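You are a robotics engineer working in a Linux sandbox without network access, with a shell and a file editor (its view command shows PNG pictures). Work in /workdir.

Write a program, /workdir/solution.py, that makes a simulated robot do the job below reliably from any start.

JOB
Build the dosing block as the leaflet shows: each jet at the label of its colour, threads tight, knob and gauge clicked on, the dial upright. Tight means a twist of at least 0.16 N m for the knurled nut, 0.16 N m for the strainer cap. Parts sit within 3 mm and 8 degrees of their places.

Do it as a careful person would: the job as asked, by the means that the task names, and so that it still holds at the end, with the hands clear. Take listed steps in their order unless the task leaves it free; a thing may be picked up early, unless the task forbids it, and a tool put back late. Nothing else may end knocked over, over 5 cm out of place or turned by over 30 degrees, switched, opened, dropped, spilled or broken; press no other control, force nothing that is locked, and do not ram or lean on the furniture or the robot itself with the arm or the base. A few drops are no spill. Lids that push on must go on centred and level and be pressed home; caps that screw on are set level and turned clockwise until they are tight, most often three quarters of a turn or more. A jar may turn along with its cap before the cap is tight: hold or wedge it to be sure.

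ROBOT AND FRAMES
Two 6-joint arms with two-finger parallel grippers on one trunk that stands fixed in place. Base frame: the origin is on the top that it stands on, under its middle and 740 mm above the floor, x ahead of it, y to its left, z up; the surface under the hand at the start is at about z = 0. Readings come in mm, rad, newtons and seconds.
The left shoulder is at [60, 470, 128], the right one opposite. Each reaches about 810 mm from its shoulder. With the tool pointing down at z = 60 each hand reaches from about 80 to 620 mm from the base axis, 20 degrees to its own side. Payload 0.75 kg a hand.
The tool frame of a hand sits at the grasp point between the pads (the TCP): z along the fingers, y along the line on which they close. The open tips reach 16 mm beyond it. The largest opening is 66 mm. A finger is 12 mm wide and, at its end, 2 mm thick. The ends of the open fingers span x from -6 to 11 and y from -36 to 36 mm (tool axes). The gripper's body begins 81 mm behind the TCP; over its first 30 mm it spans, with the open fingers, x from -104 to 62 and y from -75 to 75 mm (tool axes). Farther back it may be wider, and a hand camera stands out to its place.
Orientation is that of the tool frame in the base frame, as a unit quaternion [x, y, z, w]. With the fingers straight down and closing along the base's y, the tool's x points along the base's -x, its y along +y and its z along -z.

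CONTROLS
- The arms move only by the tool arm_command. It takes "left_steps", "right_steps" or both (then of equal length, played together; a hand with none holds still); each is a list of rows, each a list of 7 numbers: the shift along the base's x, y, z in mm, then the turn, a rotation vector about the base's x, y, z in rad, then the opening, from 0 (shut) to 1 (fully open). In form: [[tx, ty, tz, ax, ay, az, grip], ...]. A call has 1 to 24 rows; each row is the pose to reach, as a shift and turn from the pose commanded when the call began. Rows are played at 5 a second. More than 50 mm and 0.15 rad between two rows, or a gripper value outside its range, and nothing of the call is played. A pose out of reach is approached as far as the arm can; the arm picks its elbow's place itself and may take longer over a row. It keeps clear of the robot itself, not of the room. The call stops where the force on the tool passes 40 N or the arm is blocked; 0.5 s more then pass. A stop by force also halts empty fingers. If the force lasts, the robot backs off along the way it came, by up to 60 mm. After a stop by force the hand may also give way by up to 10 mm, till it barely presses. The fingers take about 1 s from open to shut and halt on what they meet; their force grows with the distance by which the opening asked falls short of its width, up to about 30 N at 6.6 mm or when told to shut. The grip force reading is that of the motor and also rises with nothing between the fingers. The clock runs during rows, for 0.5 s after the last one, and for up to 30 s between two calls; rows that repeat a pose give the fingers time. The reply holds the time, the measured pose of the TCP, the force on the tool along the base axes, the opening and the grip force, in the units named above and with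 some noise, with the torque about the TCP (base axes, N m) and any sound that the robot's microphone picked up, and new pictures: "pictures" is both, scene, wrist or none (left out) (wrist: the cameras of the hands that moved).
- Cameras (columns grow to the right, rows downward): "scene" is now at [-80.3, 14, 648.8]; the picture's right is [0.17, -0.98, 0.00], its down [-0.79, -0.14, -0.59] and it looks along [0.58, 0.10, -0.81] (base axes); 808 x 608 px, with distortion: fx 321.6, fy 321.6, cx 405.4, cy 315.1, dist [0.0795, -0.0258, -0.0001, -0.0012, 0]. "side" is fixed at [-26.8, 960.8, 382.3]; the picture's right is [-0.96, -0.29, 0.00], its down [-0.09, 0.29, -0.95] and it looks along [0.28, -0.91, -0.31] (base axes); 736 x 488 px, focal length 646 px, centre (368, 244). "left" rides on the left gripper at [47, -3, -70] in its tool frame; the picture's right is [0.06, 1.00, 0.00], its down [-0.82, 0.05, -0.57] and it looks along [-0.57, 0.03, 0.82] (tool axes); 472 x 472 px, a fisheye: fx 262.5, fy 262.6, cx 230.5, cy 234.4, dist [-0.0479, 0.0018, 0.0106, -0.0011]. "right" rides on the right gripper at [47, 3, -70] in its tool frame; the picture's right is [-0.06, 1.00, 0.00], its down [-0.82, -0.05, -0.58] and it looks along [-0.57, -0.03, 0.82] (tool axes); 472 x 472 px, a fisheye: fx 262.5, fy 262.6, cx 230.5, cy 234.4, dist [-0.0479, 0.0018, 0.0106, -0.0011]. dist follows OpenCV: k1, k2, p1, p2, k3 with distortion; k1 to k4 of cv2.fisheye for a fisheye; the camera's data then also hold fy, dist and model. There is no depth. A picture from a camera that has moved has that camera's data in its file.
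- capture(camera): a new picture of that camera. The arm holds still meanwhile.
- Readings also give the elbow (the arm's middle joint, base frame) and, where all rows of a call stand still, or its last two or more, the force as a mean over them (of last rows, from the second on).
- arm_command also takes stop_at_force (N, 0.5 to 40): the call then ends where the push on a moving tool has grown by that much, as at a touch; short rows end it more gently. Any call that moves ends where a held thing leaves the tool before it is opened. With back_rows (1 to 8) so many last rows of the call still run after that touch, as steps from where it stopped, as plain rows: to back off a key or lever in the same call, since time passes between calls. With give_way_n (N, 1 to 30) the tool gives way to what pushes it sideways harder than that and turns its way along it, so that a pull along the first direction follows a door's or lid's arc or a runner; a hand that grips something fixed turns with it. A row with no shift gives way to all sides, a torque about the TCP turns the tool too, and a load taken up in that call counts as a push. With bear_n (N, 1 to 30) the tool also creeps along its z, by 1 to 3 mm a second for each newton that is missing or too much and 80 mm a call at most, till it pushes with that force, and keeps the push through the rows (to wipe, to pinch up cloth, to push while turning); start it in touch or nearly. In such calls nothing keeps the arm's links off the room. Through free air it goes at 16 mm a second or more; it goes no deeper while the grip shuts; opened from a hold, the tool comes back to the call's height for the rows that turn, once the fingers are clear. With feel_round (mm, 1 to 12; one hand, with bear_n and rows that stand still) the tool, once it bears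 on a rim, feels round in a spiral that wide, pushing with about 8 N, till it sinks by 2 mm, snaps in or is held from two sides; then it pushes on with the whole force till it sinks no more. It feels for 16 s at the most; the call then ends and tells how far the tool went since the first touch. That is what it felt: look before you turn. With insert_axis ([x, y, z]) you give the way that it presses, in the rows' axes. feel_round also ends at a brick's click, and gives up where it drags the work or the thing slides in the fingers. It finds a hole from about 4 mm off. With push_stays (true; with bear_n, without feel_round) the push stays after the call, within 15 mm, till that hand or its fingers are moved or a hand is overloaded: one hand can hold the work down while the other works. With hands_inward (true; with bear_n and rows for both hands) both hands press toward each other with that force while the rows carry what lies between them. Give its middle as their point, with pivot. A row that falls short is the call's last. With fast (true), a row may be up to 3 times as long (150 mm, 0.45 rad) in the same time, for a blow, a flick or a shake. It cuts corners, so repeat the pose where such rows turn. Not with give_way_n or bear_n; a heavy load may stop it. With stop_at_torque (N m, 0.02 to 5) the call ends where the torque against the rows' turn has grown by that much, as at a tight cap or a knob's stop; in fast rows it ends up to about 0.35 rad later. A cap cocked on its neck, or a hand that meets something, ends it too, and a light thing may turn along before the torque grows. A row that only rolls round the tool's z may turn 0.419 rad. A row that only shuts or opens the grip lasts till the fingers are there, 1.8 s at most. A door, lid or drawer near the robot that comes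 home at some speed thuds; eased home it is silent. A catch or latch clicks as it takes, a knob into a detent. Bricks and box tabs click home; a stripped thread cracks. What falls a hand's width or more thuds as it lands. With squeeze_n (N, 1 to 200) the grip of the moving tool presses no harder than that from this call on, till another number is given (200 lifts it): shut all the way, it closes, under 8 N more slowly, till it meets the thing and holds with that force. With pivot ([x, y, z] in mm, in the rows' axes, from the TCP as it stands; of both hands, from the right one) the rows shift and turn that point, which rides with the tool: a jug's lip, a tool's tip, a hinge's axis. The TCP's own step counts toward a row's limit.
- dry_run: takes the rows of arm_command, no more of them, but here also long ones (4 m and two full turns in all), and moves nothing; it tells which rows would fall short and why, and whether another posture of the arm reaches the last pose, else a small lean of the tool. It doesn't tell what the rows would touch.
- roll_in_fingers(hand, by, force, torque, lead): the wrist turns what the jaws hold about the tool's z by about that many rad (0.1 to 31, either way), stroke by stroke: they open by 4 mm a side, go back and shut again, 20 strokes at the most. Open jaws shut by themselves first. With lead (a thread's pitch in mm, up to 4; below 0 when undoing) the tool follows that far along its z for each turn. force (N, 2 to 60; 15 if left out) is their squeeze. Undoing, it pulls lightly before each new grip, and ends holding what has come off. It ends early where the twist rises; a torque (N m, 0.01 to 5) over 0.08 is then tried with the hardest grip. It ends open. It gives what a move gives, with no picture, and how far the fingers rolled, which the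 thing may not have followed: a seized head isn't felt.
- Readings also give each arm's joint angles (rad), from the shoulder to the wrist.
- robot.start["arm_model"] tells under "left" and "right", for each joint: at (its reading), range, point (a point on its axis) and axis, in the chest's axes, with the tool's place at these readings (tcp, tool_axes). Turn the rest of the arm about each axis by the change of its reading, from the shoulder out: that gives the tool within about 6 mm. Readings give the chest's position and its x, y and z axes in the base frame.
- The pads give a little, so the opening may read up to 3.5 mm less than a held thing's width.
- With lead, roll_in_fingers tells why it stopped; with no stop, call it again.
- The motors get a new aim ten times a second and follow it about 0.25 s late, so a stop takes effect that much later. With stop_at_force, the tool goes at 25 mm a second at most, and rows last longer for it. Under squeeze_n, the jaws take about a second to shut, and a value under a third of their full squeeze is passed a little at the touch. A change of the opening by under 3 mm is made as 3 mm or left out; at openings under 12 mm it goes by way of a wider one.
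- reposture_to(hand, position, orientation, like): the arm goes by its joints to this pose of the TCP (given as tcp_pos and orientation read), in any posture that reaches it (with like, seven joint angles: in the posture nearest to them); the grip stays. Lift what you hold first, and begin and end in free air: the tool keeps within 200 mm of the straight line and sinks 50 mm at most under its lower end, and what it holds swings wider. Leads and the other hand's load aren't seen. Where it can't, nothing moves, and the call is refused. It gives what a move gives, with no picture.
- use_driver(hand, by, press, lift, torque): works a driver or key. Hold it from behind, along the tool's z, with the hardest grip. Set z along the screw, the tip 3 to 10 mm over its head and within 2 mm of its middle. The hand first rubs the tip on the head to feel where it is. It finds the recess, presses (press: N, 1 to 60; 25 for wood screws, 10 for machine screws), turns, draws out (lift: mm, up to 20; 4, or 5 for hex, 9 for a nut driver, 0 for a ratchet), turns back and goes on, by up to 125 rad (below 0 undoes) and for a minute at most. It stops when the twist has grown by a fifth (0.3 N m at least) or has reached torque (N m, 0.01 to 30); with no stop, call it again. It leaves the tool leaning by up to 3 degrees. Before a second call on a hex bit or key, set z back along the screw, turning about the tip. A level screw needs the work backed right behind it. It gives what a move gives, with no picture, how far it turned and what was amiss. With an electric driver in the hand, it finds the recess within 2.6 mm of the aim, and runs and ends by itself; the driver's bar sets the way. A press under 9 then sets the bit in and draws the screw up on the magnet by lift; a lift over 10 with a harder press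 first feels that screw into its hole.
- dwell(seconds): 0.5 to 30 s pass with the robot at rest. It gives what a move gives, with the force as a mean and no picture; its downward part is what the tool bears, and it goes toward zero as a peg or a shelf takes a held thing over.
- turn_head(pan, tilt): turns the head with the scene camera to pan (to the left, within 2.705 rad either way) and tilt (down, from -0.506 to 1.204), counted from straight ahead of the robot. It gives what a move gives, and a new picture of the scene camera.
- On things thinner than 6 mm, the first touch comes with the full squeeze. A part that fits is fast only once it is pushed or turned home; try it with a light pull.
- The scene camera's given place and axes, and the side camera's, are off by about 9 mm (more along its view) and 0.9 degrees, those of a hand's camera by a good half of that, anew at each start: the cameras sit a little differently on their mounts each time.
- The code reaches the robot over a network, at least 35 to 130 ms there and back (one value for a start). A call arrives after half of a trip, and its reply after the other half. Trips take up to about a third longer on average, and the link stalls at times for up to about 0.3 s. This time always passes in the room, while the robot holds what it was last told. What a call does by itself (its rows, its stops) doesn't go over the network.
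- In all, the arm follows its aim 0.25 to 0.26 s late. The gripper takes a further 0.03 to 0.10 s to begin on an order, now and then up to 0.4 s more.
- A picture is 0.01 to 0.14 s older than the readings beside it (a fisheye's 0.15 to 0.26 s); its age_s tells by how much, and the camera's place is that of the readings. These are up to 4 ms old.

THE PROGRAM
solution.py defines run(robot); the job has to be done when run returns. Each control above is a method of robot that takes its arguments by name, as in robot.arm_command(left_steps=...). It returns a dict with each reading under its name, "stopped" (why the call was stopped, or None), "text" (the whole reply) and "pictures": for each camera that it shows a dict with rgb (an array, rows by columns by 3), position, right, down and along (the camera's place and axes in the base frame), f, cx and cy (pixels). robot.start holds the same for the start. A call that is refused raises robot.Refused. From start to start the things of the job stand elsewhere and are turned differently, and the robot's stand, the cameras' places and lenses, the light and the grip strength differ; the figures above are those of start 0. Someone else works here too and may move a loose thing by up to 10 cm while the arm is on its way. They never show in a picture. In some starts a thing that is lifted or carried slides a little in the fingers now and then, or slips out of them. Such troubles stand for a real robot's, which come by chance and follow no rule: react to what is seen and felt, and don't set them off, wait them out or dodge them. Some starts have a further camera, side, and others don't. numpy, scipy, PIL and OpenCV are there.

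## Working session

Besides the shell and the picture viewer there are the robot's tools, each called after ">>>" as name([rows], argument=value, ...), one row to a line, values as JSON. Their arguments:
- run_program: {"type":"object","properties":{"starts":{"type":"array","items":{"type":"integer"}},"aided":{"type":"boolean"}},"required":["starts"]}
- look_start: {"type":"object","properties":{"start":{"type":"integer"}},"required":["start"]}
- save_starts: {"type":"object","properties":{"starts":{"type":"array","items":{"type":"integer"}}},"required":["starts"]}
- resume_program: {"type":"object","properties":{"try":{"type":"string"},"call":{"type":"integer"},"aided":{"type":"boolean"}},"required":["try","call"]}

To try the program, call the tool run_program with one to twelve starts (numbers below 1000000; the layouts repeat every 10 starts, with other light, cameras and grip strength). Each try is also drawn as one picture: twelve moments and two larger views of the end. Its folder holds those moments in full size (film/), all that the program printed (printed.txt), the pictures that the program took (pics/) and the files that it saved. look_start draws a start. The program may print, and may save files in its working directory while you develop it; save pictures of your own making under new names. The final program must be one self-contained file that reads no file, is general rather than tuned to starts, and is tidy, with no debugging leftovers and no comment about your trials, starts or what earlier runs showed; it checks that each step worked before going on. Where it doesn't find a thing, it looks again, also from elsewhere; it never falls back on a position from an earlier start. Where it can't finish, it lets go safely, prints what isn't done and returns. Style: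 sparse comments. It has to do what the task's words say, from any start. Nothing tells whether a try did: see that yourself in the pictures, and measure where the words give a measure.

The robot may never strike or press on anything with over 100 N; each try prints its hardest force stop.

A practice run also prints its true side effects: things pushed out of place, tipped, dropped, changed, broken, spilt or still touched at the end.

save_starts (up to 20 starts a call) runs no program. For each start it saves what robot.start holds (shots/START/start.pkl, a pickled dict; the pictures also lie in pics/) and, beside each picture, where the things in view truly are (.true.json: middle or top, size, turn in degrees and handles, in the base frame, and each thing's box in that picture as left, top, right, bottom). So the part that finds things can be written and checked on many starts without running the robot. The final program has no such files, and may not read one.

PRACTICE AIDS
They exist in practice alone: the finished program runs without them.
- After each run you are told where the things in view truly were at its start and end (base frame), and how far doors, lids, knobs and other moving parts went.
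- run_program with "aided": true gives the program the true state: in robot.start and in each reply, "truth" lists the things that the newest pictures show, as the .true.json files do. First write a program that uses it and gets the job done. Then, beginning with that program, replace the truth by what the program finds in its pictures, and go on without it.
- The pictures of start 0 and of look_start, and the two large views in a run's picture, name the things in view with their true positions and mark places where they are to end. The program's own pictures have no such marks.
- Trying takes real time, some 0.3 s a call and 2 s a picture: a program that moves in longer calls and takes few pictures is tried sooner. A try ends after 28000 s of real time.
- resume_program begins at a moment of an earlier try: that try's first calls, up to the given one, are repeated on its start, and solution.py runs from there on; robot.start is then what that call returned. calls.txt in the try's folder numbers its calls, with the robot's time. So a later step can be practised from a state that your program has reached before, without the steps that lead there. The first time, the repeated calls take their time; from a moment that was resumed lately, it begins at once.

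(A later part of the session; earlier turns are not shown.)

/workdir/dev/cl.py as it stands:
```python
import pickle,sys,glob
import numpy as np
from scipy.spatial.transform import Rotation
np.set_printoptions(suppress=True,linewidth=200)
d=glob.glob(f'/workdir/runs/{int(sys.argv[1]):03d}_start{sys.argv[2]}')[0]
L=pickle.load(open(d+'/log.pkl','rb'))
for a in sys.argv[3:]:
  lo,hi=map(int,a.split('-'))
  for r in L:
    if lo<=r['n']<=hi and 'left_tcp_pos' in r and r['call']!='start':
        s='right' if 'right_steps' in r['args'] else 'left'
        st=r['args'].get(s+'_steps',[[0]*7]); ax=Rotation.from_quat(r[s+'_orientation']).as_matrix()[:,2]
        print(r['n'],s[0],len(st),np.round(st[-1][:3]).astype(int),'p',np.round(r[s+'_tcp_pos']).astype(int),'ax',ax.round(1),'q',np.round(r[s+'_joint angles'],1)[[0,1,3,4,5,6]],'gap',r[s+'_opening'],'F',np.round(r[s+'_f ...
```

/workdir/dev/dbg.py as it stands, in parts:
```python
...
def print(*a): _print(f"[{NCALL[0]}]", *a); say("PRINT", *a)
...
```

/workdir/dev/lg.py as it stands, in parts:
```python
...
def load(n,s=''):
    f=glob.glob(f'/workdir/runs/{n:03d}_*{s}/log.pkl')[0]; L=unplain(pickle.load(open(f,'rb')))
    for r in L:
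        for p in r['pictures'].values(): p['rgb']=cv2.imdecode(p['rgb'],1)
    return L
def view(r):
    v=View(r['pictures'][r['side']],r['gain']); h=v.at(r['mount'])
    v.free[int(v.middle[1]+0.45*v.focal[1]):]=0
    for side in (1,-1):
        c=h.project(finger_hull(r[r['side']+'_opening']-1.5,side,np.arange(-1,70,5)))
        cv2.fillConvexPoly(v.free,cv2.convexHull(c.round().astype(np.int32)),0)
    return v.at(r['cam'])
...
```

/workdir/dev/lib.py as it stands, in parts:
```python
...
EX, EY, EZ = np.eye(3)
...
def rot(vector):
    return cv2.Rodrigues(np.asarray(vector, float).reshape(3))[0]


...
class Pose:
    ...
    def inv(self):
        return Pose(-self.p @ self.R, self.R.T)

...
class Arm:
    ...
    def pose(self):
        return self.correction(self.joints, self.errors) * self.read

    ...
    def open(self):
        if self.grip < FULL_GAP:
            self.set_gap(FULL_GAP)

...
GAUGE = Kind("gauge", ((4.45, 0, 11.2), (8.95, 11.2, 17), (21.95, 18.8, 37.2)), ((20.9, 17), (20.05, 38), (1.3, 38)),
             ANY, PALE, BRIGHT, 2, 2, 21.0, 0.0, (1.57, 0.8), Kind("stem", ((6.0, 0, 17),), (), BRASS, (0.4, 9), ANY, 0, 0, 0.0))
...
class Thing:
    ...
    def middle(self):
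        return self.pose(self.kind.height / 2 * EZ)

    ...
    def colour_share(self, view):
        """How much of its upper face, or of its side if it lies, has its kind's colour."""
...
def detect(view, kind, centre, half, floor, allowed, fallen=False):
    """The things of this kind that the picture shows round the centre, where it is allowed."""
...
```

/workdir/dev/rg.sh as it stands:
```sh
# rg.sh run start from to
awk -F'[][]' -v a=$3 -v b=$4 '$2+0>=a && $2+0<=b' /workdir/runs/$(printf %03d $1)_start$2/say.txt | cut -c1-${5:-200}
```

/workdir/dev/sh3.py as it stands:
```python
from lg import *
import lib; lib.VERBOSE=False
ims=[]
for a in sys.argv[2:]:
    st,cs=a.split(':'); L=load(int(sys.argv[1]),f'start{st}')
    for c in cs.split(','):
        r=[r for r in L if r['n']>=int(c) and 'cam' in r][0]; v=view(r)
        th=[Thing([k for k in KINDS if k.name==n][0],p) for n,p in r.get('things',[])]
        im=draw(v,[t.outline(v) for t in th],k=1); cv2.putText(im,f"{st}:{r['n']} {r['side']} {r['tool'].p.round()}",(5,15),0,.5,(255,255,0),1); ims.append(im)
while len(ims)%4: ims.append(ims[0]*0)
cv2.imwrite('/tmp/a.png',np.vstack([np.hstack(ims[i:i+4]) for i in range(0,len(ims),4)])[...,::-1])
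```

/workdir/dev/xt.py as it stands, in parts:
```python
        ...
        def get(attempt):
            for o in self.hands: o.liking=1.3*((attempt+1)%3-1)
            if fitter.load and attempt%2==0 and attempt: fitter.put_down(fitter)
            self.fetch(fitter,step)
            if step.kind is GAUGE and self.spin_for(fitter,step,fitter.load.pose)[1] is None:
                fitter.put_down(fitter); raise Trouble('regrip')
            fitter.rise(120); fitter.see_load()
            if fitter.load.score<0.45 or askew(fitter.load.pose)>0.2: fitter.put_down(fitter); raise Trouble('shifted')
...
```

>>> run_program(starts=[30,31,32,33,34,35,36,37], aided=true)

```text
start 30: the program ran to its end; ended at 969 s after 562 calls; force stops 0; side effects: none; picture: runs/026_start30/film.png
truly, at the start (base frame, mm): dosing block middle [315.0, 106.0, 30.0], turned -166.0 degrees; check valve middle [405.0, 417.0, 17.0], turned -90.0 degrees; green jet middle [330.0, 293.0, 13.0], turned -90.0 degrees; hose tail middle [223.0, 487.0, 22.0], turned 121.0 degrees; check valve middle [405.0, 355.0, 17.0], turned -90.0 degrees; blue jet middle [292.0, 442.0, 13.0], turned 66.0 degrees; hose tail middle [161.0, 328.0, 22.0], turned 124.0 degrees; check valve middle [405.0, 293.0, 17.0], turned -90.0 degrees; red jet middle [318.0, 372.0, 13.0], turned 178.0 degrees; hose tail middle [170.0, 262.0, 22.0], turned 39.0 degrees; mesh strainer middle [330.0, -115.0, 24.0], turned -90.0 degrees; knurled nut middle [405.0, -107.0, 23.0], turned -90.0 degrees; knurled nut middle [405.0, -175.0, 23.0], turned -90.0 degrees; knurled nut middle [405.0, -243.0, 23.0], turned -90.0 degrees; strainer cap middle [337.0, -205.0, 26.0], turned -4.0 degrees; flow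 knob middle [227.0, -142.0, 15.0], turned 34.0 degrees
truly, at the end (base frame, mm): dosing block middle [315.0, 106.0, 30.0], turned -166.0 degrees; check valve middle [405.0, 417.0, 17.0], turned -90.0 degrees; green jet middle [330.0, 293.0, 13.0], turned -90.0 degrees; hose tail middle [223.0, 487.0, 22.0], turned 121.0 degrees; check valve middle [405.0, 355.0, 17.0], turned -90.0 degrees; blue jet middle [292.0, 442.0, 13.0], turned 66.0 degrees; hose tail middle [161.0, 328.0, 22.0], turned 124.0 degrees; check valve middle [405.0, 293.0, 17.0], turned -90.0 degrees; red jet middle [318.0, 372.0, 13.0], turned 178.0 degrees; hose tail middle [170.0, 262.0, 22.0], turned 39.0 degrees; mesh strainer middle [330.0, -115.0, 24.0], turned -90.0 degrees; knurled nut middle [405.0, -107.0, 23.0], turned -90.0 degrees; knurled nut middle [405.0, -175.0, 23.0], turned -90.0 degrees; knurled nut middle [405.0, -243.0, 23.0], turned -90.0 degrees; strainer cap middle [337.0, -205.0, 26.0], turned -4.0 degrees; flow knob middle [227.0, -142.0, 15.0], turned 34.0 degrees
[67] DROP gauge [186. -71. 186.]
[71] attempt 1: slipped
[169] RECOVERED gauge 102
[205] DROP gauge [125.  96.  90.]
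[210] attempt 1: slipped
[267] RECOVERED gauge 62
[299] DROP gauge [116.  90.  89.]
[304] attempt 1: slipped
[320] RECOVERED gauge 21
[360] DROP gauge [277. 116. 190.]
[364] attempt 1: slipped
[453] RECOVERED gauge 93
[485] DROP gauge [117.  97.  94.]
[490] attempt 1: slipped
[536] RECOVERED gauge 51
[562] calls 562 real 1338 cpu 279 sim 969.2

start 31: the program ran to its end; ended at 2868 s after 660 calls; force stops 0; side effects: none; picture: runs/026_start31/film.png
truly, at the start (base frame, mm): dosing block middle [376.0, 101.0, 30.0], turned -95.0 degrees; check valve middle [405.0, 417.0, 17.0], turned -90.0 degrees; green jet middle [330.0, 293.0, 13.0], turned -90.0 degrees; hose tail middle [237.0, 403.0, 26.0], turned -178.0 degrees; check valve middle [405.0, 355.0, 17.0], turned -90.0 degrees; blue jet middle [305.0, 441.0, 13.0], turned -155.0 degrees; hose tail middle [283.0, 337.0, 26.0], turned 102.0 degrees; check valve middle [405.0, 293.0, 17.0], turned -90.0 degrees; red jet middle [282.0, 381.0, 13.0], turned 159.0 degrees; hose tail middle [225.0, 318.0, 26.0], turned 86.0 degrees; mesh strainer middle [330.0, -115.0, 24.0], turned -90.0 degrees; knurled nut middle [405.0, -107.0, 23.0], turned -90.0 degrees; knurled nut middle [405.0, -175.0, 23.0], turned -90.0 degrees; knurled nut middle [405.0, -243.0, 23.0], turned -90.0 degrees; strainer cap middle [339.0, -180.0, 26.0], turned -19.0 degrees; flow knob middle [185.0, -113.0, 11.0], turned 101.0 degrees
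truly, at the end (base frame, mm): dosing block middle [376.0, 101.0, 30.0], turned -95.0 degrees; check valve middle [405.0, 417.0, 17.0], turned -90.0 degrees; green jet middle [330.0, 293.0, 13.0], turned -90.0 degrees; hose tail middle [237.0, 403.0, 26.0], turned -178.0 degrees; check valve middle [405.0, 355.0, 17.0], turned -90.0 degrees; blue jet middle [305.0, 441.0, 13.0], turned -155.0 degrees; hose tail middle [283.0, 337.0, 26.0], turned 102.0 degrees; check valve middle [405.0, 293.0, 17.0], turned -90.0 degrees; red jet middle [282.0, 381.0, 13.0], turned 159.0 degrees; hose tail middle [225.0, 318.0, 26.0], turned 86.0 degrees; mesh strainer middle [330.0, -115.0, 24.0], turned -90.0 degrees; knurled nut middle [405.0, -107.0, 23.0], turned -90.0 degrees; knurled nut middle [405.0, -175.0, 23.0], turned -90.0 degrees; knurled nut middle [405.0, -243.0, 23.0], turned -90.0 degrees; strainer cap middle [339.0, -180.0, 26.0], turned -19.0 degrees; flow knob middle [185.0, -113.0, 11.0], turned 101.0 degrees
[62] DROP gauge [ 178. -286.  130.]
[67] attempt 1: slipped
[120] RECOVERED gauge 58
[154] DROP gauge [356.  95. 203.]
[158] attempt 1: slipped
[274] attempt 2: no gauge is to be found within reach
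[406] attempt 3: no gauge is to be found within reach
[528] attempt 4: no gauge is to be found within reach
[657] attempt 5: no gauge is to be found within reach
[657] LOST gauge
[660] calls 660 real 3657 cpu 1984 sim 2867.9

start 32: the program ran to its end; ended at 1307 s after 758 calls; force stops 0; side effects: none; picture: runs/026_start32/film.png
truly, at the start (base frame, mm): dosing block middle [307.0, 100.0, 30.0], turned -163.0 degrees; check valve middle [405.0, 417.0, 17.0], turned -90.0 degrees; green jet middle [330.0, 293.0, 13.0], turned -90.0 degrees; hose tail middle [300.0, 398.0, 26.0], turned -173.0 degrees; check valve middle [405.0, 355.0, 17.0], turned -90.0 degrees; blue jet middle [276.0, 487.0, 9.0], turned -107.0 degrees; hose tail middle [182.0, 244.0, 22.0], turned -142.0 degrees; check valve middle [405.0, 293.0, 17.0], turned -90.0 degrees; red jet middle [330.0, 355.0, 13.0], turned -90.0 degrees; hose tail middle [167.0, 348.0, 22.0], turned 13.0 degrees; mesh strainer middle [330.0, -115.0, 24.0], turned -90.0 degrees; knurled nut middle [405.0, -107.0, 23.0], turned -90.0 degrees; knurled nut middle [405.0, -175.0, 23.0], turned -90.0 degrees; knurled nut middle [405.0, -243.0, 23.0], turned -90.0 degrees; strainer cap middle [322.0, -202.0, 26.0], turned -104.0 degrees; flow knob middle [259.0, -155.0, 15.0], turned 25.0 degrees
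truly, at the end (base frame, mm): dosing block middle [307.0, 100.0, 30.0], turned -163.0 degrees; check valve middle [405.0, 417.0, 17.0], turned -90.0 degrees; green jet middle [330.0, 293.0, 13.0], turned -90.0 degrees; hose tail middle [300.0, 398.0, 26.0], turned -173.0 degrees; check valve middle [405.0, 355.0, 17.0], turned -90.0 degrees; blue jet middle [276.0, 487.0, 9.0], turned -107.0 degrees; hose tail middle [182.0, 244.0, 22.0], turned -142.0 degrees; check valve middle [405.0, 293.0, 17.0], turned -90.0 degrees; red jet middle [330.0, 355.0, 13.0], turned -90.0 degrees; hose tail middle [167.0, 348.0, 22.0], turned 13.0 degrees; mesh strainer middle [330.0, -115.0, 24.0], turned -90.0 degrees; knurled nut middle [405.0, -107.0, 23.0], turned -90.0 degrees; knurled nut middle [405.0, -175.0, 23.0], turned -90.0 degrees; knurled nut middle [405.0, -243.0, 23.0], turned -90.0 degrees; strainer cap middle [322.0, -202.0, 26.0], turned -104.0 degrees; flow knob middle [259.0, -155.0, 15.0], turned 25.0 degrees
[67] DROP gauge [  53. -176.   84.]
[72] attempt 1: slipped
[129] RECOVERED gauge 62
[161] DROP gauge [127. -94. 115.]
[166] attempt 1: slipped
[227] RECOVERED gauge 66
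[257] DROP gauge [126. -99. 122.]
[262] attempt 1: slipped
[420] RECOVERED gauge 163
[454] DROP gauge [105. 102. 119.]
[459] attempt 1: slipped
[510] RECOVERED gauge 56
[548] DROP gauge [107. 104.  87.]
[553] attempt 1: slipped
[631] attempt 2: the fingers missed the gauge
[733] RECOVERED gauge 185
[758] calls 758 real 1587 cpu 351 sim 1306.6

start 33: the program ran to its end; ended at 3753 s after 636 calls; force stops 0; side effects: none; picture: runs/026_start33/film.png
truly, at the start (base frame, mm): dosing block middle [357.0, 150.0, 30.0], turned -85.0 degrees; check valve middle [405.0, 467.0, 17.0], turned -90.0 degrees; green jet middle [330.0, 343.0, 13.0], turned -90.0 degrees; hose tail middle [278.0, 457.0, 26.0], turned 103.0 degrees; check valve middle [405.0, 405.0, 17.0], turned -90.0 degrees; blue jet middle [330.0, 467.0, 13.0], turned -90.0 degrees; hose tail middle [176.0, 299.0, 22.0], turned 102.0 degrees; check valve middle [405.0, 343.0, 17.0], turned -90.0 degrees; red jet middle [327.0, 426.0, 13.0], turned -134.0 degrees; hose tail middle [287.0, 356.0, 26.0], turned 25.0 degrees; mesh strainer middle [330.0, -65.0, 24.0], turned -90.0 degrees; knurled nut middle [405.0, -57.0, 23.0], turned -90.0 degrees; knurled nut middle [405.0, -125.0, 23.0], turned -90.0 degrees; knurled nut middle [405.0, -193.0, 23.0], turned -90.0 degrees; strainer cap middle [345.0, -254.0, 22.0], turned 130.0 degrees; flow knob middle [173.0, -22.0, 11.0], turned 9.0 degrees
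truly, at the end (base frame, mm): dosing block middle [357.0, 150.0, 30.0], turned -85.0 degrees; check valve middle [405.0, 467.0, 17.0], turned -90.0 degrees; green jet middle [330.0, 344.0, 13.0], turned -90.0 degrees; hose tail middle [278.0, 458.0, 26.0], turned 103.0 degrees; check valve middle [405.0, 405.0, 17.0], turned -90.0 degrees; blue jet middle [330.0, 468.0, 13.0], turned -90.0 degrees; hose tail middle [176.0, 299.0, 22.0], turned 102.0 degrees; check valve middle [405.0, 343.0, 17.0], turned -90.0 degrees; red jet middle [327.0, 427.0, 13.0], turned -134.0 degrees; hose tail middle [287.0, 357.0, 26.0], turned 25.0 degrees; mesh strainer middle [330.0, -65.0, 24.0], turned -90.0 degrees; knurled nut middle [405.0, -57.0, 23.0], turned -90.0 degrees; knurled nut middle [405.0, -125.0, 23.0], turned -90.0 degrees; knurled nut middle [405.0, -193.0, 23.0], turned -90.0 degrees; strainer cap middle [345.0, -254.0, 22.0], turned 130.0 degrees; flow knob middle [173.0, -22.0, 11.0], turned 9.0 degrees
[64] DROP gauge [201. -12. 184.]
[68] attempt 1: slipped
[153] RECOVERED gauge 89
[188] DROP gauge [209.  68.  82.]
[193] attempt 1: slipped
[252] RECOVERED gauge 64
[289] DROP gauge [330. 121. 196.]
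[293] attempt 1: slipped
[372] attempt 2: no gauge is to be found within reach
[454] attempt 3: no gauge is to be found within reach
[537] attempt 4: no gauge is to be found within reach
[633] attempt 5: no gauge is to be found within reach
[633] LOST gauge
[636] calls 636 real 4647 cpu 2717 sim 3753.1

start 34: the program ran to its end; ended at 1635 s after 923 calls; force stops 0; side effects: none; picture: runs/026_start34/film.png
truly, at the start (base frame, mm): dosing block middle [281.0, 112.0, 30.0], turned -3.0 degrees; check valve middle [405.0, 417.0, 17.0], turned -90.0 degrees; green jet middle [330.0, 293.0, 13.0], turned -90.0 degrees; hose tail middle [240.0, 398.0, 26.0], turned -37.0 degrees; check valve middle [405.0, 355.0, 17.0], turned -90.0 degrees; blue jet middle [316.0, 421.0, 13.0], turned -38.0 degrees; hose tail middle [171.0, 253.0, 22.0], turned 124.0 degrees; check valve middle [405.0, 293.0, 17.0], turned -90.0 degrees; red jet middle [299.0, 330.0, 13.0], turned -50.0 degrees; hose tail middle [180.0, 347.0, 22.0], turned 78.0 degrees; mesh strainer middle [330.0, -115.0, 24.0], turned -90.0 degrees; knurled nut middle [405.0, -107.0, 23.0], turned -90.0 degrees; knurled nut middle [405.0, -175.0, 23.0], turned -90.0 degrees; knurled nut middle [405.0, -243.0, 23.0], turned -90.0 degrees; strainer cap middle [345.0, -226.0, 26.0], turned -172.0 degrees; flow knob middle [233.0, -164.0, 15.0], turned -93.0 degrees
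truly, at the end (base frame, mm): dosing block middle [281.0, 112.0, 30.0], turned -3.0 degrees; check valve middle [405.0, 417.0, 17.0], turned -90.0 degrees; green jet middle [330.0, 293.0, 13.0], turned -90.0 degrees; hose tail middle [240.0, 398.0, 26.0], turned -37.0 degrees; check valve middle [405.0, 355.0, 17.0], turned -90.0 degrees; blue jet middle [316.0, 421.0, 13.0], turned -38.0 degrees; hose tail middle [171.0, 253.0, 22.0], turned 124.0 degrees; check valve middle [405.0, 293.0, 17.0], turned -90.0 degrees; red jet middle [299.0, 330.0, 13.0], turned -50.0 degrees; hose tail middle [180.0, 347.0, 22.0], turned 78.0 degrees; mesh strainer middle [328.0, -117.0, 24.0], turned -89.0 degrees; knurled nut middle [403.0, -108.0, 23.0], turned -89.0 degrees; knurled nut middle [404.0, -176.0, 23.0], turned -89.0 degrees; knurled nut middle [405.0, -244.0, 23.0], turned -89.0 degrees; strainer cap middle [345.0, -228.0, 26.0], turned -171.0 degrees; flow knob middle [232.0, -167.0, 15.0], turned -92.0 degrees
[64] DROP gauge [ 246. -252.   84.]
[69] attempt 1: slipped
[170] RECOVERED gauge 106
[203] DROP gauge [147. -85.  96.]
[208] attempt 1: slipped
[228] attempt 2: the fingers missed the gauge
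[253] attempt 3: the fingers missed the gauge
[472] RECOVERED gauge 269
[507] DROP gauge [216.  20. 176.]
[511] attempt 1: slipped
[599] RECOVERED gauge 92
[635] DROP gauge [254.  69. 171.]
[639] attempt 1: slipped
[659] attempt 2: the left arm was stopped on its way
[837] RECOVERED gauge 202
[867] DROP gauge [193. -29.  80.]
[872] attempt 1: slipped
[895] RECOVERED gauge 28
[923] calls 923 real 1885 cpu 502 sim 1634.8

start 35: the program ran to its end; ended at 971 s after 566 calls; force stops 0; side effects: none; picture: runs/026_start35/film.png
truly, at the start (base frame, mm): dosing block middle [331.0, 98.0, 30.0], turned -173.0 degrees; check valve middle [404.0, 466.0, 17.0], turned -90.0 degrees; green jet middle [328.0, 343.0, 13.0], turned -90.0 degrees; hose tail middle [254.0, 482.0, 26.0], turned 21.0 degrees; check valve middle [404.0, 404.0, 17.0], turned -91.0 degrees; blue jet middle [330.0, 486.0, 13.0], turned -172.0 degrees; hose tail middle [165.0, 349.0, 22.0], turned 52.0 degrees; check valve middle [403.0, 342.0, 17.0], turned -91.0 degrees; red jet middle [292.0, 398.0, 13.0], turned 37.0 degrees; hose tail middle [248.0, 400.0, 26.0], turned -24.0 degrees; mesh strainer middle [330.0, -65.0, 24.0], turned -90.0 degrees; knurled nut middle [405.0, -57.0, 23.0], turned -90.0 degrees; knurled nut middle [405.0, -125.0, 23.0], turned -90.0 degrees; knurled nut middle [405.0, -193.0, 23.0], turned -90.0 degrees; strainer cap middle [289.0, -262.0, 22.0], turned 105.0 degrees; flow knob middle [175.0, -97.0, 11.0], turned 57.0 degrees
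truly, at the end (base frame, mm): dosing block middle [331.0, 98.0, 30.0], turned -173.0 degrees; check valve middle [404.0, 466.0, 17.0], turned -90.0 degrees; green jet middle [328.0, 343.0, 13.0], turned -90.0 degrees; hose tail middle [254.0, 482.0, 26.0], turned 21.0 degrees; check valve middle [404.0, 404.0, 17.0], turned -91.0 degrees; blue jet middle [330.0, 486.0, 13.0], turned -172.0 degrees; hose tail middle [165.0, 349.0, 22.0], turned 52.0 degrees; check valve middle [403.0, 342.0, 17.0], turned -91.0 degrees; red jet middle [292.0, 398.0, 13.0], turned 37.0 degrees; hose tail middle [248.0, 400.0, 26.0], turned -24.0 degrees; mesh strainer middle [347.0, -100.0, 14.0], turned -160.0 degrees; knurled nut middle [405.0, -57.0, 23.0], turned -90.0 degrees; knurled nut middle [405.0, -125.0, 23.0], turned -90.0 degrees; knurled nut middle [405.0, -193.0, 23.0], turned -90.0 degrees; strainer cap middle [289.0, -262.0, 22.0], turned 105.0 degrees; flow knob middle [175.0, -97.0, 11.0], turned 57.0 degrees
[64] DROP gauge [ 187. -168.   82.]
[69] attempt 1: slipped
[126] attempt 2: the left arm was stopped on its way
[147] RECOVERED gauge 83
[180] DROP gauge [131.  71. 110.]
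[185] attempt 1: slipped
[205] RECOVERED gauge 25
[238] DROP gauge [157.   9.  93.]
[243] attempt 1: slipped
[304] RECOVERED gauge 66
[342] DROP gauge [283.  63. 188.]
[346] attempt 1: slipped
[408] RECOVERED gauge 66
[443] DROP gauge [156.   4.  93.]
[448] attempt 1: slipped
[542] RECOVERED gauge 99
[566] calls 566 real 1286 cpu 277 sim 971.5

start 36: the program ran to its end; ended at 891 s after 524 calls; force stops 0; side effects: none; picture: runs/026_start36/film.png
truly, at the start (base frame, mm): dosing block middle [273.0, 91.0, 30.0], turned 177.0 degrees; check valve middle [405.0, 417.0, 17.0], turned -90.0 degrees; green jet middle [330.0, 293.0, 13.0], turned -90.0 degrees; hose tail middle [271.0, 383.0, 26.0], turned -166.0 degrees; check valve middle [405.0, 355.0, 17.0], turned -90.0 degrees; blue jet middle [277.0, 481.0, 9.0], turned 145.0 degrees; hose tail middle [180.0, 309.0, 22.0], turned -112.0 degrees; check valve middle [405.0, 293.0, 17.0], turned -90.0 degrees; red jet middle [310.0, 356.0, 13.0], turned 167.0 degrees; hose tail middle [232.0, 292.0, 26.0], turned -143.0 degrees; mesh strainer middle [330.0, -115.0, 24.0], turned -90.0 degrees; knurled nut middle [405.0, -107.0, 23.0], turned -90.0 degrees; knurled nut middle [405.0, -175.0, 23.0], turned -90.0 degrees; knurled nut middle [405.0, -243.0, 23.0], turned -90.0 degrees; strainer cap middle [330.0, -225.0, 26.0], turned -90.0 degrees; flow knob middle [163.0, -161.0, 11.0], turned 164.0 degrees
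truly, at the end (base frame, mm): dosing block middle [273.0, 91.0, 30.0], turned 177.0 degrees; check valve middle [405.0, 417.0, 17.0], turned -90.0 degrees; green jet middle [330.0, 293.0, 13.0], turned -90.0 degrees; hose tail middle [271.0, 383.0, 26.0], turned -166.0 degrees; check valve middle [405.0, 355.0, 17.0], turned -90.0 degrees; blue jet middle [277.0, 481.0, 9.0], turned 145.0 degrees; hose tail middle [180.0, 309.0, 22.0], turned -112.0 degrees; check valve middle [405.0, 293.0, 17.0], turned -90.0 degrees; red jet middle [310.0, 356.0, 13.0], turned 167.0 degrees; hose tail middle [232.0, 292.0, 26.0], turned -143.0 degrees; mesh strainer middle [330.0, -115.0, 24.0], turned -90.0 degrees; knurled nut middle [405.0, -107.0, 23.0], turned -90.0 degrees; knurled nut middle [405.0, -175.0, 23.0], turned -90.0 degrees; knurled nut middle [405.0, -243.0, 23.0], turned -90.0 degrees; strainer cap middle [331.0, -223.0, 26.0], turned -90.0 degrees; flow knob middle [163.0, -161.0, 11.0], turned 164.0 degrees
[66] DROP gauge [ 248. -216.  101.]
[71] attempt 1: slipped
[182] RECOVERED gauge 116
[213] DROP gauge [ 84. 144.  85.]
[218] attempt 1: slipped
[236] RECOVERED gauge 23
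[269] DROP gauge [ 82. 135.  83.]
[274] attempt 1: slipped
[290] RECOVERED gauge 21
[324] DROP gauge [ 78. 138.  79.]
[329] attempt 1: slipped
[387] RECOVERED gauge 63
[423] DROP gauge [261. 101. 176.]
[427] attempt 1: slipped
[446] attempt 2: the fingers missed the gauge
[499] RECOVERED gauge 76
[524] calls 524 real 1242 cpu 280 sim 891.3

start 37: the program ran to its end; ended at 1072 s after 577 calls; force stops 0; side effects: none; picture: runs/026_start37/film.png
truly, at the start (base frame, mm): dosing block middle [335.0, 78.0, 30.0], turned -86.0 degrees; check valve middle [405.0, 417.0, 17.0], turned -90.0 degrees; green jet middle [330.0, 293.0, 13.0], turned -90.0 degrees; hose tail middle [322.0, 489.0, 22.0], turned 171.0 degrees; check valve middle [405.0, 355.0, 17.0], turned -90.0 degrees; blue jet middle [285.0, 484.0, 9.0], turned -1.0 degrees; hose tail middle [189.0, 317.0, 22.0], turned 14.0 degrees; check valve middle [405.0, 293.0, 17.0], turned -90.0 degrees; red jet middle [304.0, 353.0, 13.0], turned 73.0 degrees; hose tail middle [255.0, 293.0, 26.0], turned -90.0 degrees; mesh strainer middle [330.0, -115.0, 24.0], turned -90.0 degrees; knurled nut middle [405.0, -107.0, 23.0], turned -90.0 degrees; knurled nut middle [405.0, -175.0, 23.0], turned -90.0 degrees; knurled nut middle [405.0, -243.0, 23.0], turned -90.0 degrees; strainer cap middle [348.0, -169.0, 26.0], turned -170.0 degrees; flow knob middle [160.0, -157.0, 11.0], turned -144.0 degrees
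truly, at the end (base frame, mm): dosing block middle [335.0, 78.0, 30.0], turned -86.0 degrees; check valve middle [405.0, 417.0, 17.0], turned -90.0 degrees; green jet middle [330.0, 293.0, 13.0], turned -90.0 degrees; hose tail middle [322.0, 489.0, 22.0], turned 171.0 degrees; check valve middle [405.0, 355.0, 17.0], turned -90.0 degrees; blue jet middle [285.0, 484.0, 9.0], turned -1.0 degrees; hose tail middle [189.0, 317.0, 22.0], turned 14.0 degrees; check valve middle [405.0, 293.0, 17.0], turned -90.0 degrees; red jet middle [304.0, 353.0, 13.0], turned 73.0 degrees; hose tail middle [255.0, 293.0, 26.0], turned -90.0 degrees; mesh strainer middle [330.0, -115.0, 24.0], turned -90.0 degrees; knurled nut middle [405.0, -107.0, 23.0], turned -90.0 degrees; knurled nut middle [405.0, -175.0, 23.0], turned -90.0 degrees; knurled nut middle [405.0, -243.0, 23.0], turned -90.0 degrees; strainer cap middle [348.0, -169.0, 26.0], turned -170.0 degrees; flow knob middle [160.0, -157.0, 11.0], turned -144.0 degrees
[65] DROP gauge [201. -37. 181.]
[69] attempt 1: slipped
[170] RECOVERED gauge 105
[203] DROP gauge [165.  19.  72.]
[208] attempt 1: slipped
[262] RECOVERED gauge 59
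[297] DROP gauge [166.  10.  96.]
[302] attempt 1: slipped
[358] RECOVERED gauge 61
[391] DROP gauge [275.  52. 191.]
[395] attempt 1: slipped
[461] RECOVERED gauge 70
[492] DROP gauge [191.   5.  92.]
[497] attempt 1: slipped
[552] RECOVERED gauge 60
[577] calls 577 real 1520 cpu 383 sim 1071.7
```

```bash
cd /workdir/dev; export OMP_NUM_THREADS=1 OPENBLAS_NUM_THREADS=1; bash rg.sh 26 31 158 200 150 | grep -v lower | cut -c1-200 | head -14; bash rg.sh 26 33 293 320 150 | grep -v lower | head; python sh3.py 26 31:162,172 33:297,302 34:214,220 36:433,438 
```

```text
[158] checkpoint 0
[158] PRINT attempt 1: slipped
[161]  observed [('knurled nut', 396, -116, 21, 0.95, 0.0)]
[163]  observed [('check valve', 402, 290, 15, 0.88, 0.0), ('green jet', 326, 291, 10, 0.83, 0.0)]
[166]  observed [('knurled nut', 396, -115, 23, 0.97, 0.0), ('green jet', 325, 289, 10, 0.96, 0.0), ('check valve', 401, 288, 15, 0.94, 0.0), ('mesh s
[171]  observed [('strainer cap', 339, -187, 25, 0.95, 0.0), ('flow knob', 183, -120, 12, 0.9, 0.0)]
[173]  observed [('flow knob', 184, -120, 10, 0.78, 0.0)]
[176]  observed [('knurled nut', 405, -252, 21, 0.98, 0.0), ('strainer cap', 338, -187, 26, 0.95, 0.0), ('mesh strainer', 335, -119, 23, 0.64, 0.0)]
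[180]  observed [('blue jet', 302, 437, 13, 1.0, 0.0), ('red jet', 278, 377, 11, 0.98, 0.0), ('green jet', 325, 288, 10, 0.96, 0.0), ('check valve', 4
[182]  observed [('check valve', 401, 288, 18, 0.92, 0.0), ('check valve', 402, 350, 17, 0.84, 0.0)]
[184]  observed [('red jet', 279, 377, 11, 1.0, 0.0), ('check valve', 404, 412, 16, 0.98, 0.0), ('check valve', 402, 349, 16, 0.96, 0.0), ('blue jet',
[186]  observed [('check valve', 400, 350, 16, 0.85, 0.0)]
[188]  observed [('knurled nut', 398, -117, 20, 0.9, 0.0), ('gauge', 67, 29, 23, 0.73, 1.6)]
[190]  observed [('gauge', 66, 29, 27, 0.8, 1.6)]
[293] checkpoint 0
[293] PRINT attempt 1: slipped
[296]  observed [('knurled nut', 409, -67, 20, 0.93, 0.0), ('check valve', 414, 339, 15, 0.8, 0.0)]
[298]  observed []
[301]  observed [('knurled nut', 408, -65, 23, 0.98, 0.0), ('green jet', 337, 339, 10, 0.96, 0.0), ('knurled nut', 407, -135, 22, 0.89, 0.0), ('hose t
[303]  observed [('flow knob', 175, -25, 13, 0.89, 0.0)]
[305]  observed [('knurled nut', 411, -65, 19, 0.97, 0.0), ('flow knob', 175, -26, 13, 0.69, 0.0)]
[308]  observed [('flow knob', 176, -25, 15, 0.89, 0.0), ('hose tail', 183, 294, 23, 0.79, 0.0)]
[313]  observed [('knurled nut', 411, -133, 22, 0.94, 0.0), ('knurled nut', 412, -64, 21, 0.92, 0.0), ('mesh strainer', 337, -72, 21, 0.81, 0.0), ('fl
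[315]  observed [('mesh strainer', 335, -72, 23, 0.83, 0.0), ('flow knob', 178, -27, 13, 0.74, 0.0)]
```

View /tmp/a.png

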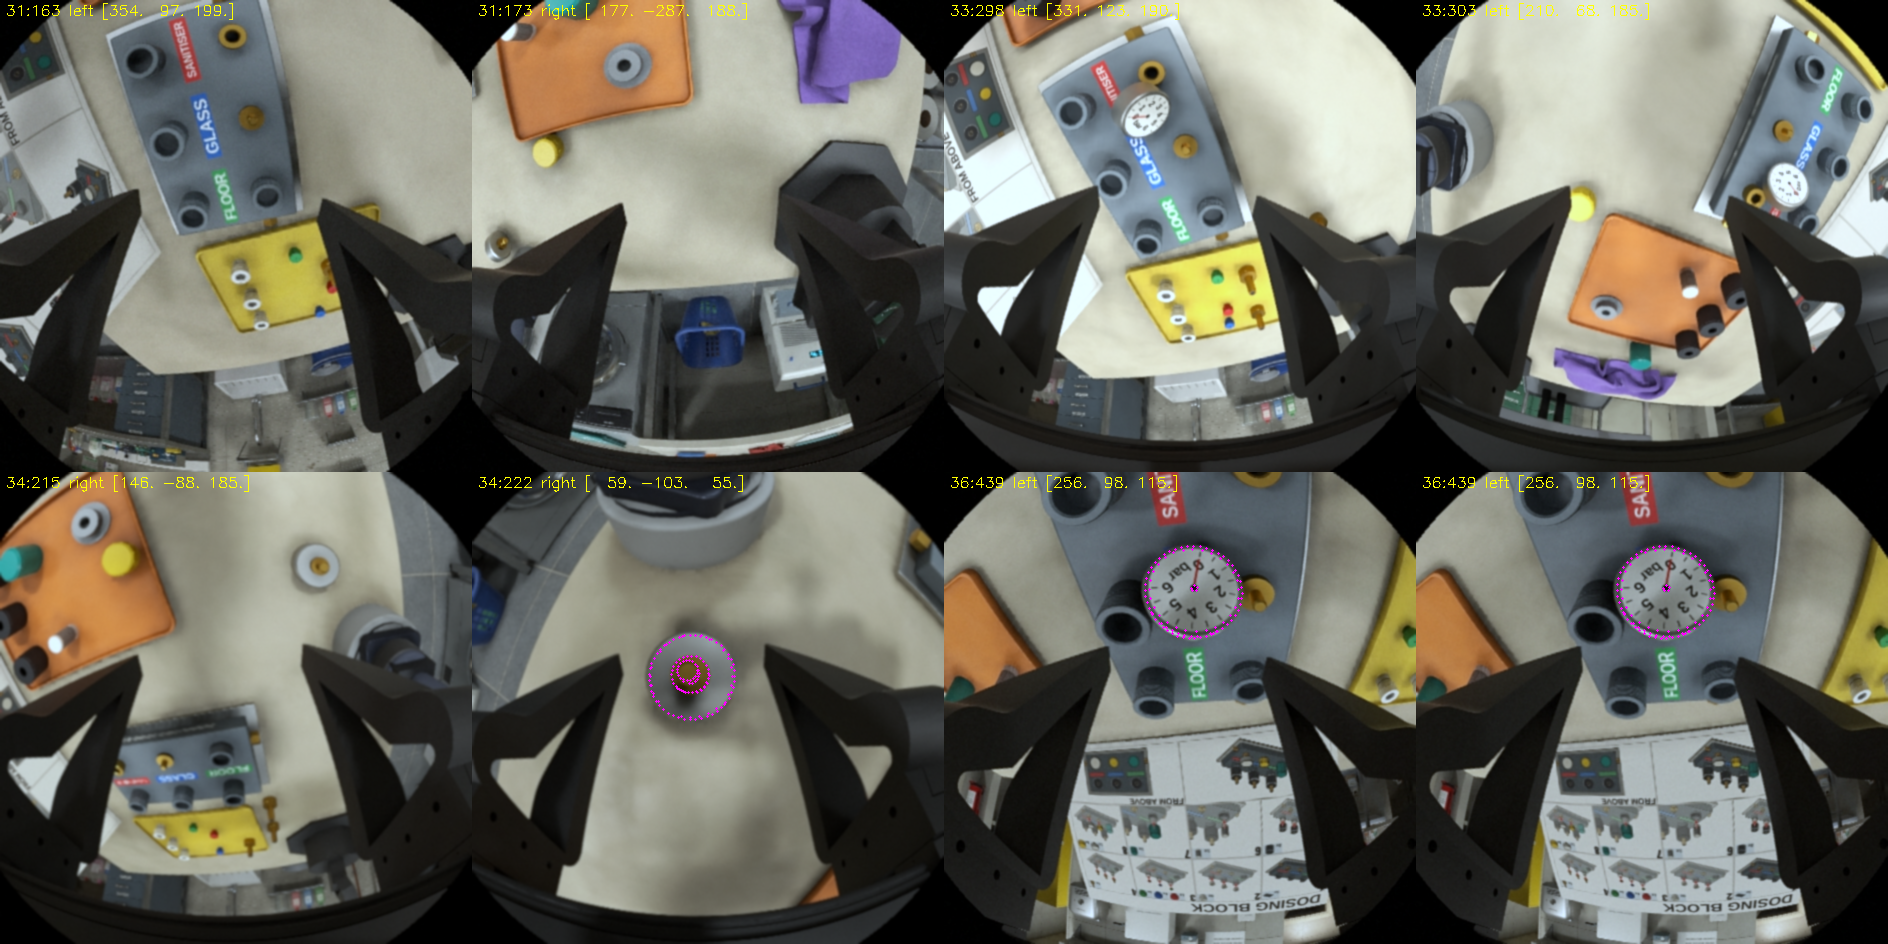

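```bash
cd /workdir/dev; export OMP_NUM_THREADS=1 OPENBLAS_NUM_THREADS=1; grep -n "gauge" /workdir/runs/026_start33/say.txt | awk -F'[][]' '$2>293' | grep -v PRINT | head -5 | cut -c1-250; cat > g5.py <<'E'
from lg import *
import lib; lib.VERBOSE=False
L=load(26,'start33'); 
b=restore if 0 else None
B=Pose([357,150,0],rot(-85/57.3*EZ))
for n in (296,298,301):
    r=[r for r in L if r['n']==n][0]; v=view(r)
    tried=[]; _s=lib.settle
    def spy(view,trials):
        res=_s(view,trials); tried.extend(res); return res
    lib.settle=spy; F=lib.detect(v,GAUGE,v.pose.p*[1,1,0],250,33.0,lambda q:np.max(abs(B.inv()(q)[:2])-[125,78])<-10,True); lib.settle=_s
    T=sorted(tried,key=lambda t:-t.score)[:4]
    print(n,len(F),len(tried),[(t.middle.round().tolist(),round(t.score,2),round(t.pose.tilt,2),round(t.colour_share(v),2),round(t.lowest)) for t in T])
E
timeout 300 python g5.py; bash rg.sh 26 34 215 260 170 | grep -v observed; bash rg.sh 26 36 436 448 170 | grep -v observed;  bash rg.sh 26 32 600 632 170 | grep -v observed
```

```text
125:[324]  observed [('check valve', 412, 337, 19, 0.9, 0.0), ('check valve', 414, 401, 15, 0.89, 0.0), ('gauge', 332, 91, 47, 0.9, 0.9)]
128:[331]  observed [('green jet', 339, 339, 10, 1.0, 0.0), ('blue jet', 341, 464, 10, 0.98, 0.0), ('red jet', 337, 423, 10, 0.96, 0.0), ('hose tail', 288, 454, 25, 0.93, 0.0), ('check valve', 415, 400, 17, 0.89, 0.0), ('check valve', 414, 337, 17, 0
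130:[335] seen gauge [357.82 108.84  22.3 ] 22.88 0.89 115.91
134:[342]  observed [('knurled nut', 409, -66, 21, 0.89, 0.0), ('gauge', 354, 109, 44, 0.85, 0.7)]
139:[353]  observed [('knurled nut', 407, -65, 23, 0.95, 0.0), ('gauge', 334, 110, 53, 0.76, 1.0), ('mesh strainer', 331, -77, 23, 0.59, 0.0)]
296 7 86 [([354.0, 88.0, 45.0], 0.93, 0.78, 0.99, 28), ([355.0, 88.0, 45.0], 0.93, 0.79, 0.99, 28), ([355.0, 89.0, 46.0], 0.93, 0.79, 0.99, 30), ([354.0, 88.0, 45.0], 0.93, 0.77, 0.99, 28)]
298 8 37 [([354.0, 89.0, 44.0], 0.94, 0.78, 0.98, 28), ([354.0, 89.0, 45.0], 0.94, 0.79, 0.98, 29), ([354.0, 89.0, 45.0], 0.94, 0.78, 0.98, 28), ([354.0, 89.0, 45.0], 0.94, 0.78, 0.98, 28)]
301 8 126 [([353.0, 89.0, 47.0], 0.94, 0.78, 1.0, 31), ([352.0, 88.0, 41.0], 0.94, 0.75, 1.0, 24), ([354.0, 89.0, 47.0], 0.94, 0.78, 1.0, 31), ([354.0, 89.0, 48.0], 0.94, 0.78, 1.0, 31)]
[218] seen gauge [ 52.94 -98.11  28.1 ] 173.34 0.92 -179.82
[222] leaned look 0.51 [-0.68  1.59  3.13] 144.05
[228] gripped 57.8 [15.3  -2.93 -8.35] short 7.55
[228] PRINT attempt 2: the fingers missed the gauge
[236] seen gauge [ 52.76 -98.34  26.93] 175.49 0.89 179.81
[239] seen gauge [ 53.06 -99.19  28.6 ] 175.04 0.91 179.85
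[242] seen gauge [ 53.98 -98.19  29.92] 173.81 0.92 179.5
[246] leaned look 0.72 [1.16 1.47 3.7 ] 146.04
[253] gripped 51.7 [ 16.24   2.29 -10.53] short 5.25
[253] PRINT attempt 3: the fingers missed the gauge
[439] leaned look 0.95 [0.1  0.14 0.49] 24.52
[446] gripped 57.6 [-4.94  2.98 45.68] short 12.57
[446] PRINT attempt 2: the fingers missed the gauge
[600] SHORT
[601] SHORT
[602] SHORT
[603] SHORT
[604] SHORT
[605] SHORT
[606] SHORT
[607] SHORT
[608] SHORT
[609] SHORT
[610] SHORT
[614] put down [ 83.41 116.65 171.82] [ 47.37  29.43 -13.14]
[617] inspect failed True
[622] seen gauge [ -3.41 153.27  28.76] 174.46 0.94 179.76
[626] leaned look 0.5 [ 0.57 -1.48  0.03] 145.04
[631] gripped 57.8 [15.43  3.16 -5.59] short 9.92
[631] PRINT attempt 2: the fingers missed the gauge
```

```bash
cd /workdir/dev; bash rg.sh 26 35 69 147 170 | grep -v "observed\|lower"; python cl.py 26 35 120-128 | cut -c1-170; bash rg.sh 26 34 640 665 170 | grep -v "observed\|lower";  python cl.py 26 34 654-660 | cut -c1-170; python - <<'E'
import pickle
L=pickle.load(open('/workdir/runs/026_start35/log.pkl','rb')); last=None
for r in L:
    for t in r.get('truth',[]):
        if t['name']=='mesh strainer' and (last is None or abs(t['tilt']-last)>10): print(r['n'],t['centre'],t['tilt']); last=t['tilt']
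E
```

```text
[69] checkpoint 0
[69] PRINT attempt 1: slipped
[76] seen gauge [ 176.12 -175.92    3.74] 47.26 0.96 51.35
[81] leaned look 0.96 [0.5  0.06 0.84] 27.98
[87] gripped 44.4 [-9.59 -0.45 32.43] short -0.26
[88] spot [130.  80.   1.] [0. 0. 1.] -1.0
[92] held [0.94, 0.94, 0.94, 0.94, 0.94, 0.94, 0.94, 0.93, 0.93] [-9.59 -0.11 32.65] moved [-0.01 -0.11  0.22 -0.07  0.61  0.34] axis [ 26.24   0.09 -50.94]
[112] put down [130.26  81.8    0.73] [ 0.31 -0.65 57.3 ]
[119] seen gauge [128.11  85.17  -1.15] 2.28 0.95 45.05
[125] gripped 44.7 [ 3.82  1.34 36.84] short -0.13
[126] STOPPED stopped in row 4 (left hand): the held thing left the tool; the commanded pose is now the measured one
[126] PRINT attempt 2: the left arm was stopped on its way
[135] seen gauge [125.35  90.26  -1.9 ] 2.92 0.94 41.67
[138] seen gauge [127.79  91.25  -1.96] 1.89 0.95 42.1
[144] gripped 44.7 [ 3.74 -0.01 37.57] short 0.57
[147] held [0.93, 0.93, 0.92, 0.93, 0.93, 0.93, 0.92, 0.85, 0.92] [ 3.69  0.65 36.8 ] moved [-0.05  0.65 -0.77  0.23  0.42  0.58] axis [  1.4    0.25 -57.28]
[147] PRINT RECOVERED gauge 83
[147] spot [130.    77.24   1.  ] [0. 0. 1.] -1.15
120 l 3 [0 0 0] p [133  84  85] ax [ 0.  0. -1.] q [ 1.4  0.2  1.8 -0.   1.1  1.4] gap 57.9 F [-1  3  0]  
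121 l 4 [  1   6 -34] p [134  89  54] ax [ 0.  0. -1.] q [ 1.4  0.2  1.9 -0.   1.   1.7] gap 57.9 F [0 0 3]  
122 l 1 [ -1   1 -13] p [133  90  40] ax [ 0.  0. -1.] q [ 1.4  0.3  1.9 -0.   1.   1.8] gap 57.9 F [0 0 4]  
123 l 1 [-1  0 -4] p [134  90  35] ax [ 0.  0. -1.] q [ 1.4  0.3  1.9 -0.   1.   1.9] gap 57.9 F [0 0 3]  
124 l 1 [-1  0 -1] p [133  90  33] ax [ 0.  0. -1.] q [ 1.4  0.3  1.9 -0.   1.   1.9] gap 57.9 F [ 0 -2  3]  
125 l 3 [0 0 0] p [132  90  33] ax [ 0.  0. -1.] q [ 1.4  0.3  1.9 -0.   1.   1.9] gap 44.7 F [ 0 -2  3]  
126 l 4 [ 0 -1 45] p [132  92  68] ax [ 0.  0. -1.] q [ 1.4  0.2  1.8 -0.   1.1  1.9] gap 0.0 F [0 0 1]  the held thing left the t
127 l 3 [0 0 0] p [132  92  68] ax [ 0.  0. -1.] q [ 1.4  0.2  1.8 -0.   1.1  1.9] gap 0.0 F [ 0 -1  0]  
128 l 3 [0 0 0] p [132  92  68] ax [ 0.  0. -1.] q [ 1.4  0.2  1.8 -0.   1.1  1.9] gap 12.0 F [0 0 0]  
[647] seen gauge [251.18  73.94  52.57] 86.37 0.64 9.15
[652] leaned look 0.63 [ 0.09 -0.53 -0.13] 46.68
[657] gripped 44.6 [22.97  0.1  27.44] short 0.59
[658] spot [179.56 -25.39   1.41] [ 0.02 -0.09  1.  ] -1.21
[659] STOPPED stopped in row 3 (left hand): the held thing left the tool; the commanded pose is now the measured one
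[659] PRINT attempt 2: the left arm was stopped on its way
654 l 1 [  0  -1 -12] p [246 105  66] ax [ 0.1 -0.6 -0.8] q [1.  0.  2.3 1.  0.3 1.8] gap 57.8 F [1 0 3]  
655 l 1 [ 0  0 -4] p [247 106  62] ax [ 0.1 -0.6 -0.8] q [1.  0.1 2.3 1.1 0.3 1.8] gap 57.8 F [1 4 5]  
656 l 1 [ 0  0 -1] p [248 105  60] ax [ 0.1 -0.6 -0.8] q [1.  0.1 2.3 1.1 0.3 1.8] gap 57.7 F [1 1 4]  
657 l 3 [0 0 0] p [247 105  59] ax [ 0.1 -0.6 -0.8] q [1.  0.1 2.3 1.1 0.3 1.8] gap 44.6 F [-2  3  4]  
658 l 4 [ 0  1 45] p [245 107  92] ax [ 0.1 -0.6 -0.8] q [ 1.  -0.   2.2  0.7  0.4  2.1] gap 44.6 F [ 0 -1 -7]  
659 l 3 [ 1  1 89] p [247 106 181] ax [ 0.1 -0.6 -0.8] q [ 1.  -0.2  2.1  0.4  0.7  2.5] gap 0.0 F [0 1 0]  the held thing left the t
660 l 3 [0 0 0] p [247 106 181] ax [ 0.1 -0.6 -0.8] q [ 1.  -0.2  2.1  0.4  0.7  2.5] gap 0.0 F [1 1 1]  
0 [330.0, -65.0, 24.0] 0
343 [347.0, -100.0, 14.0] 90
```

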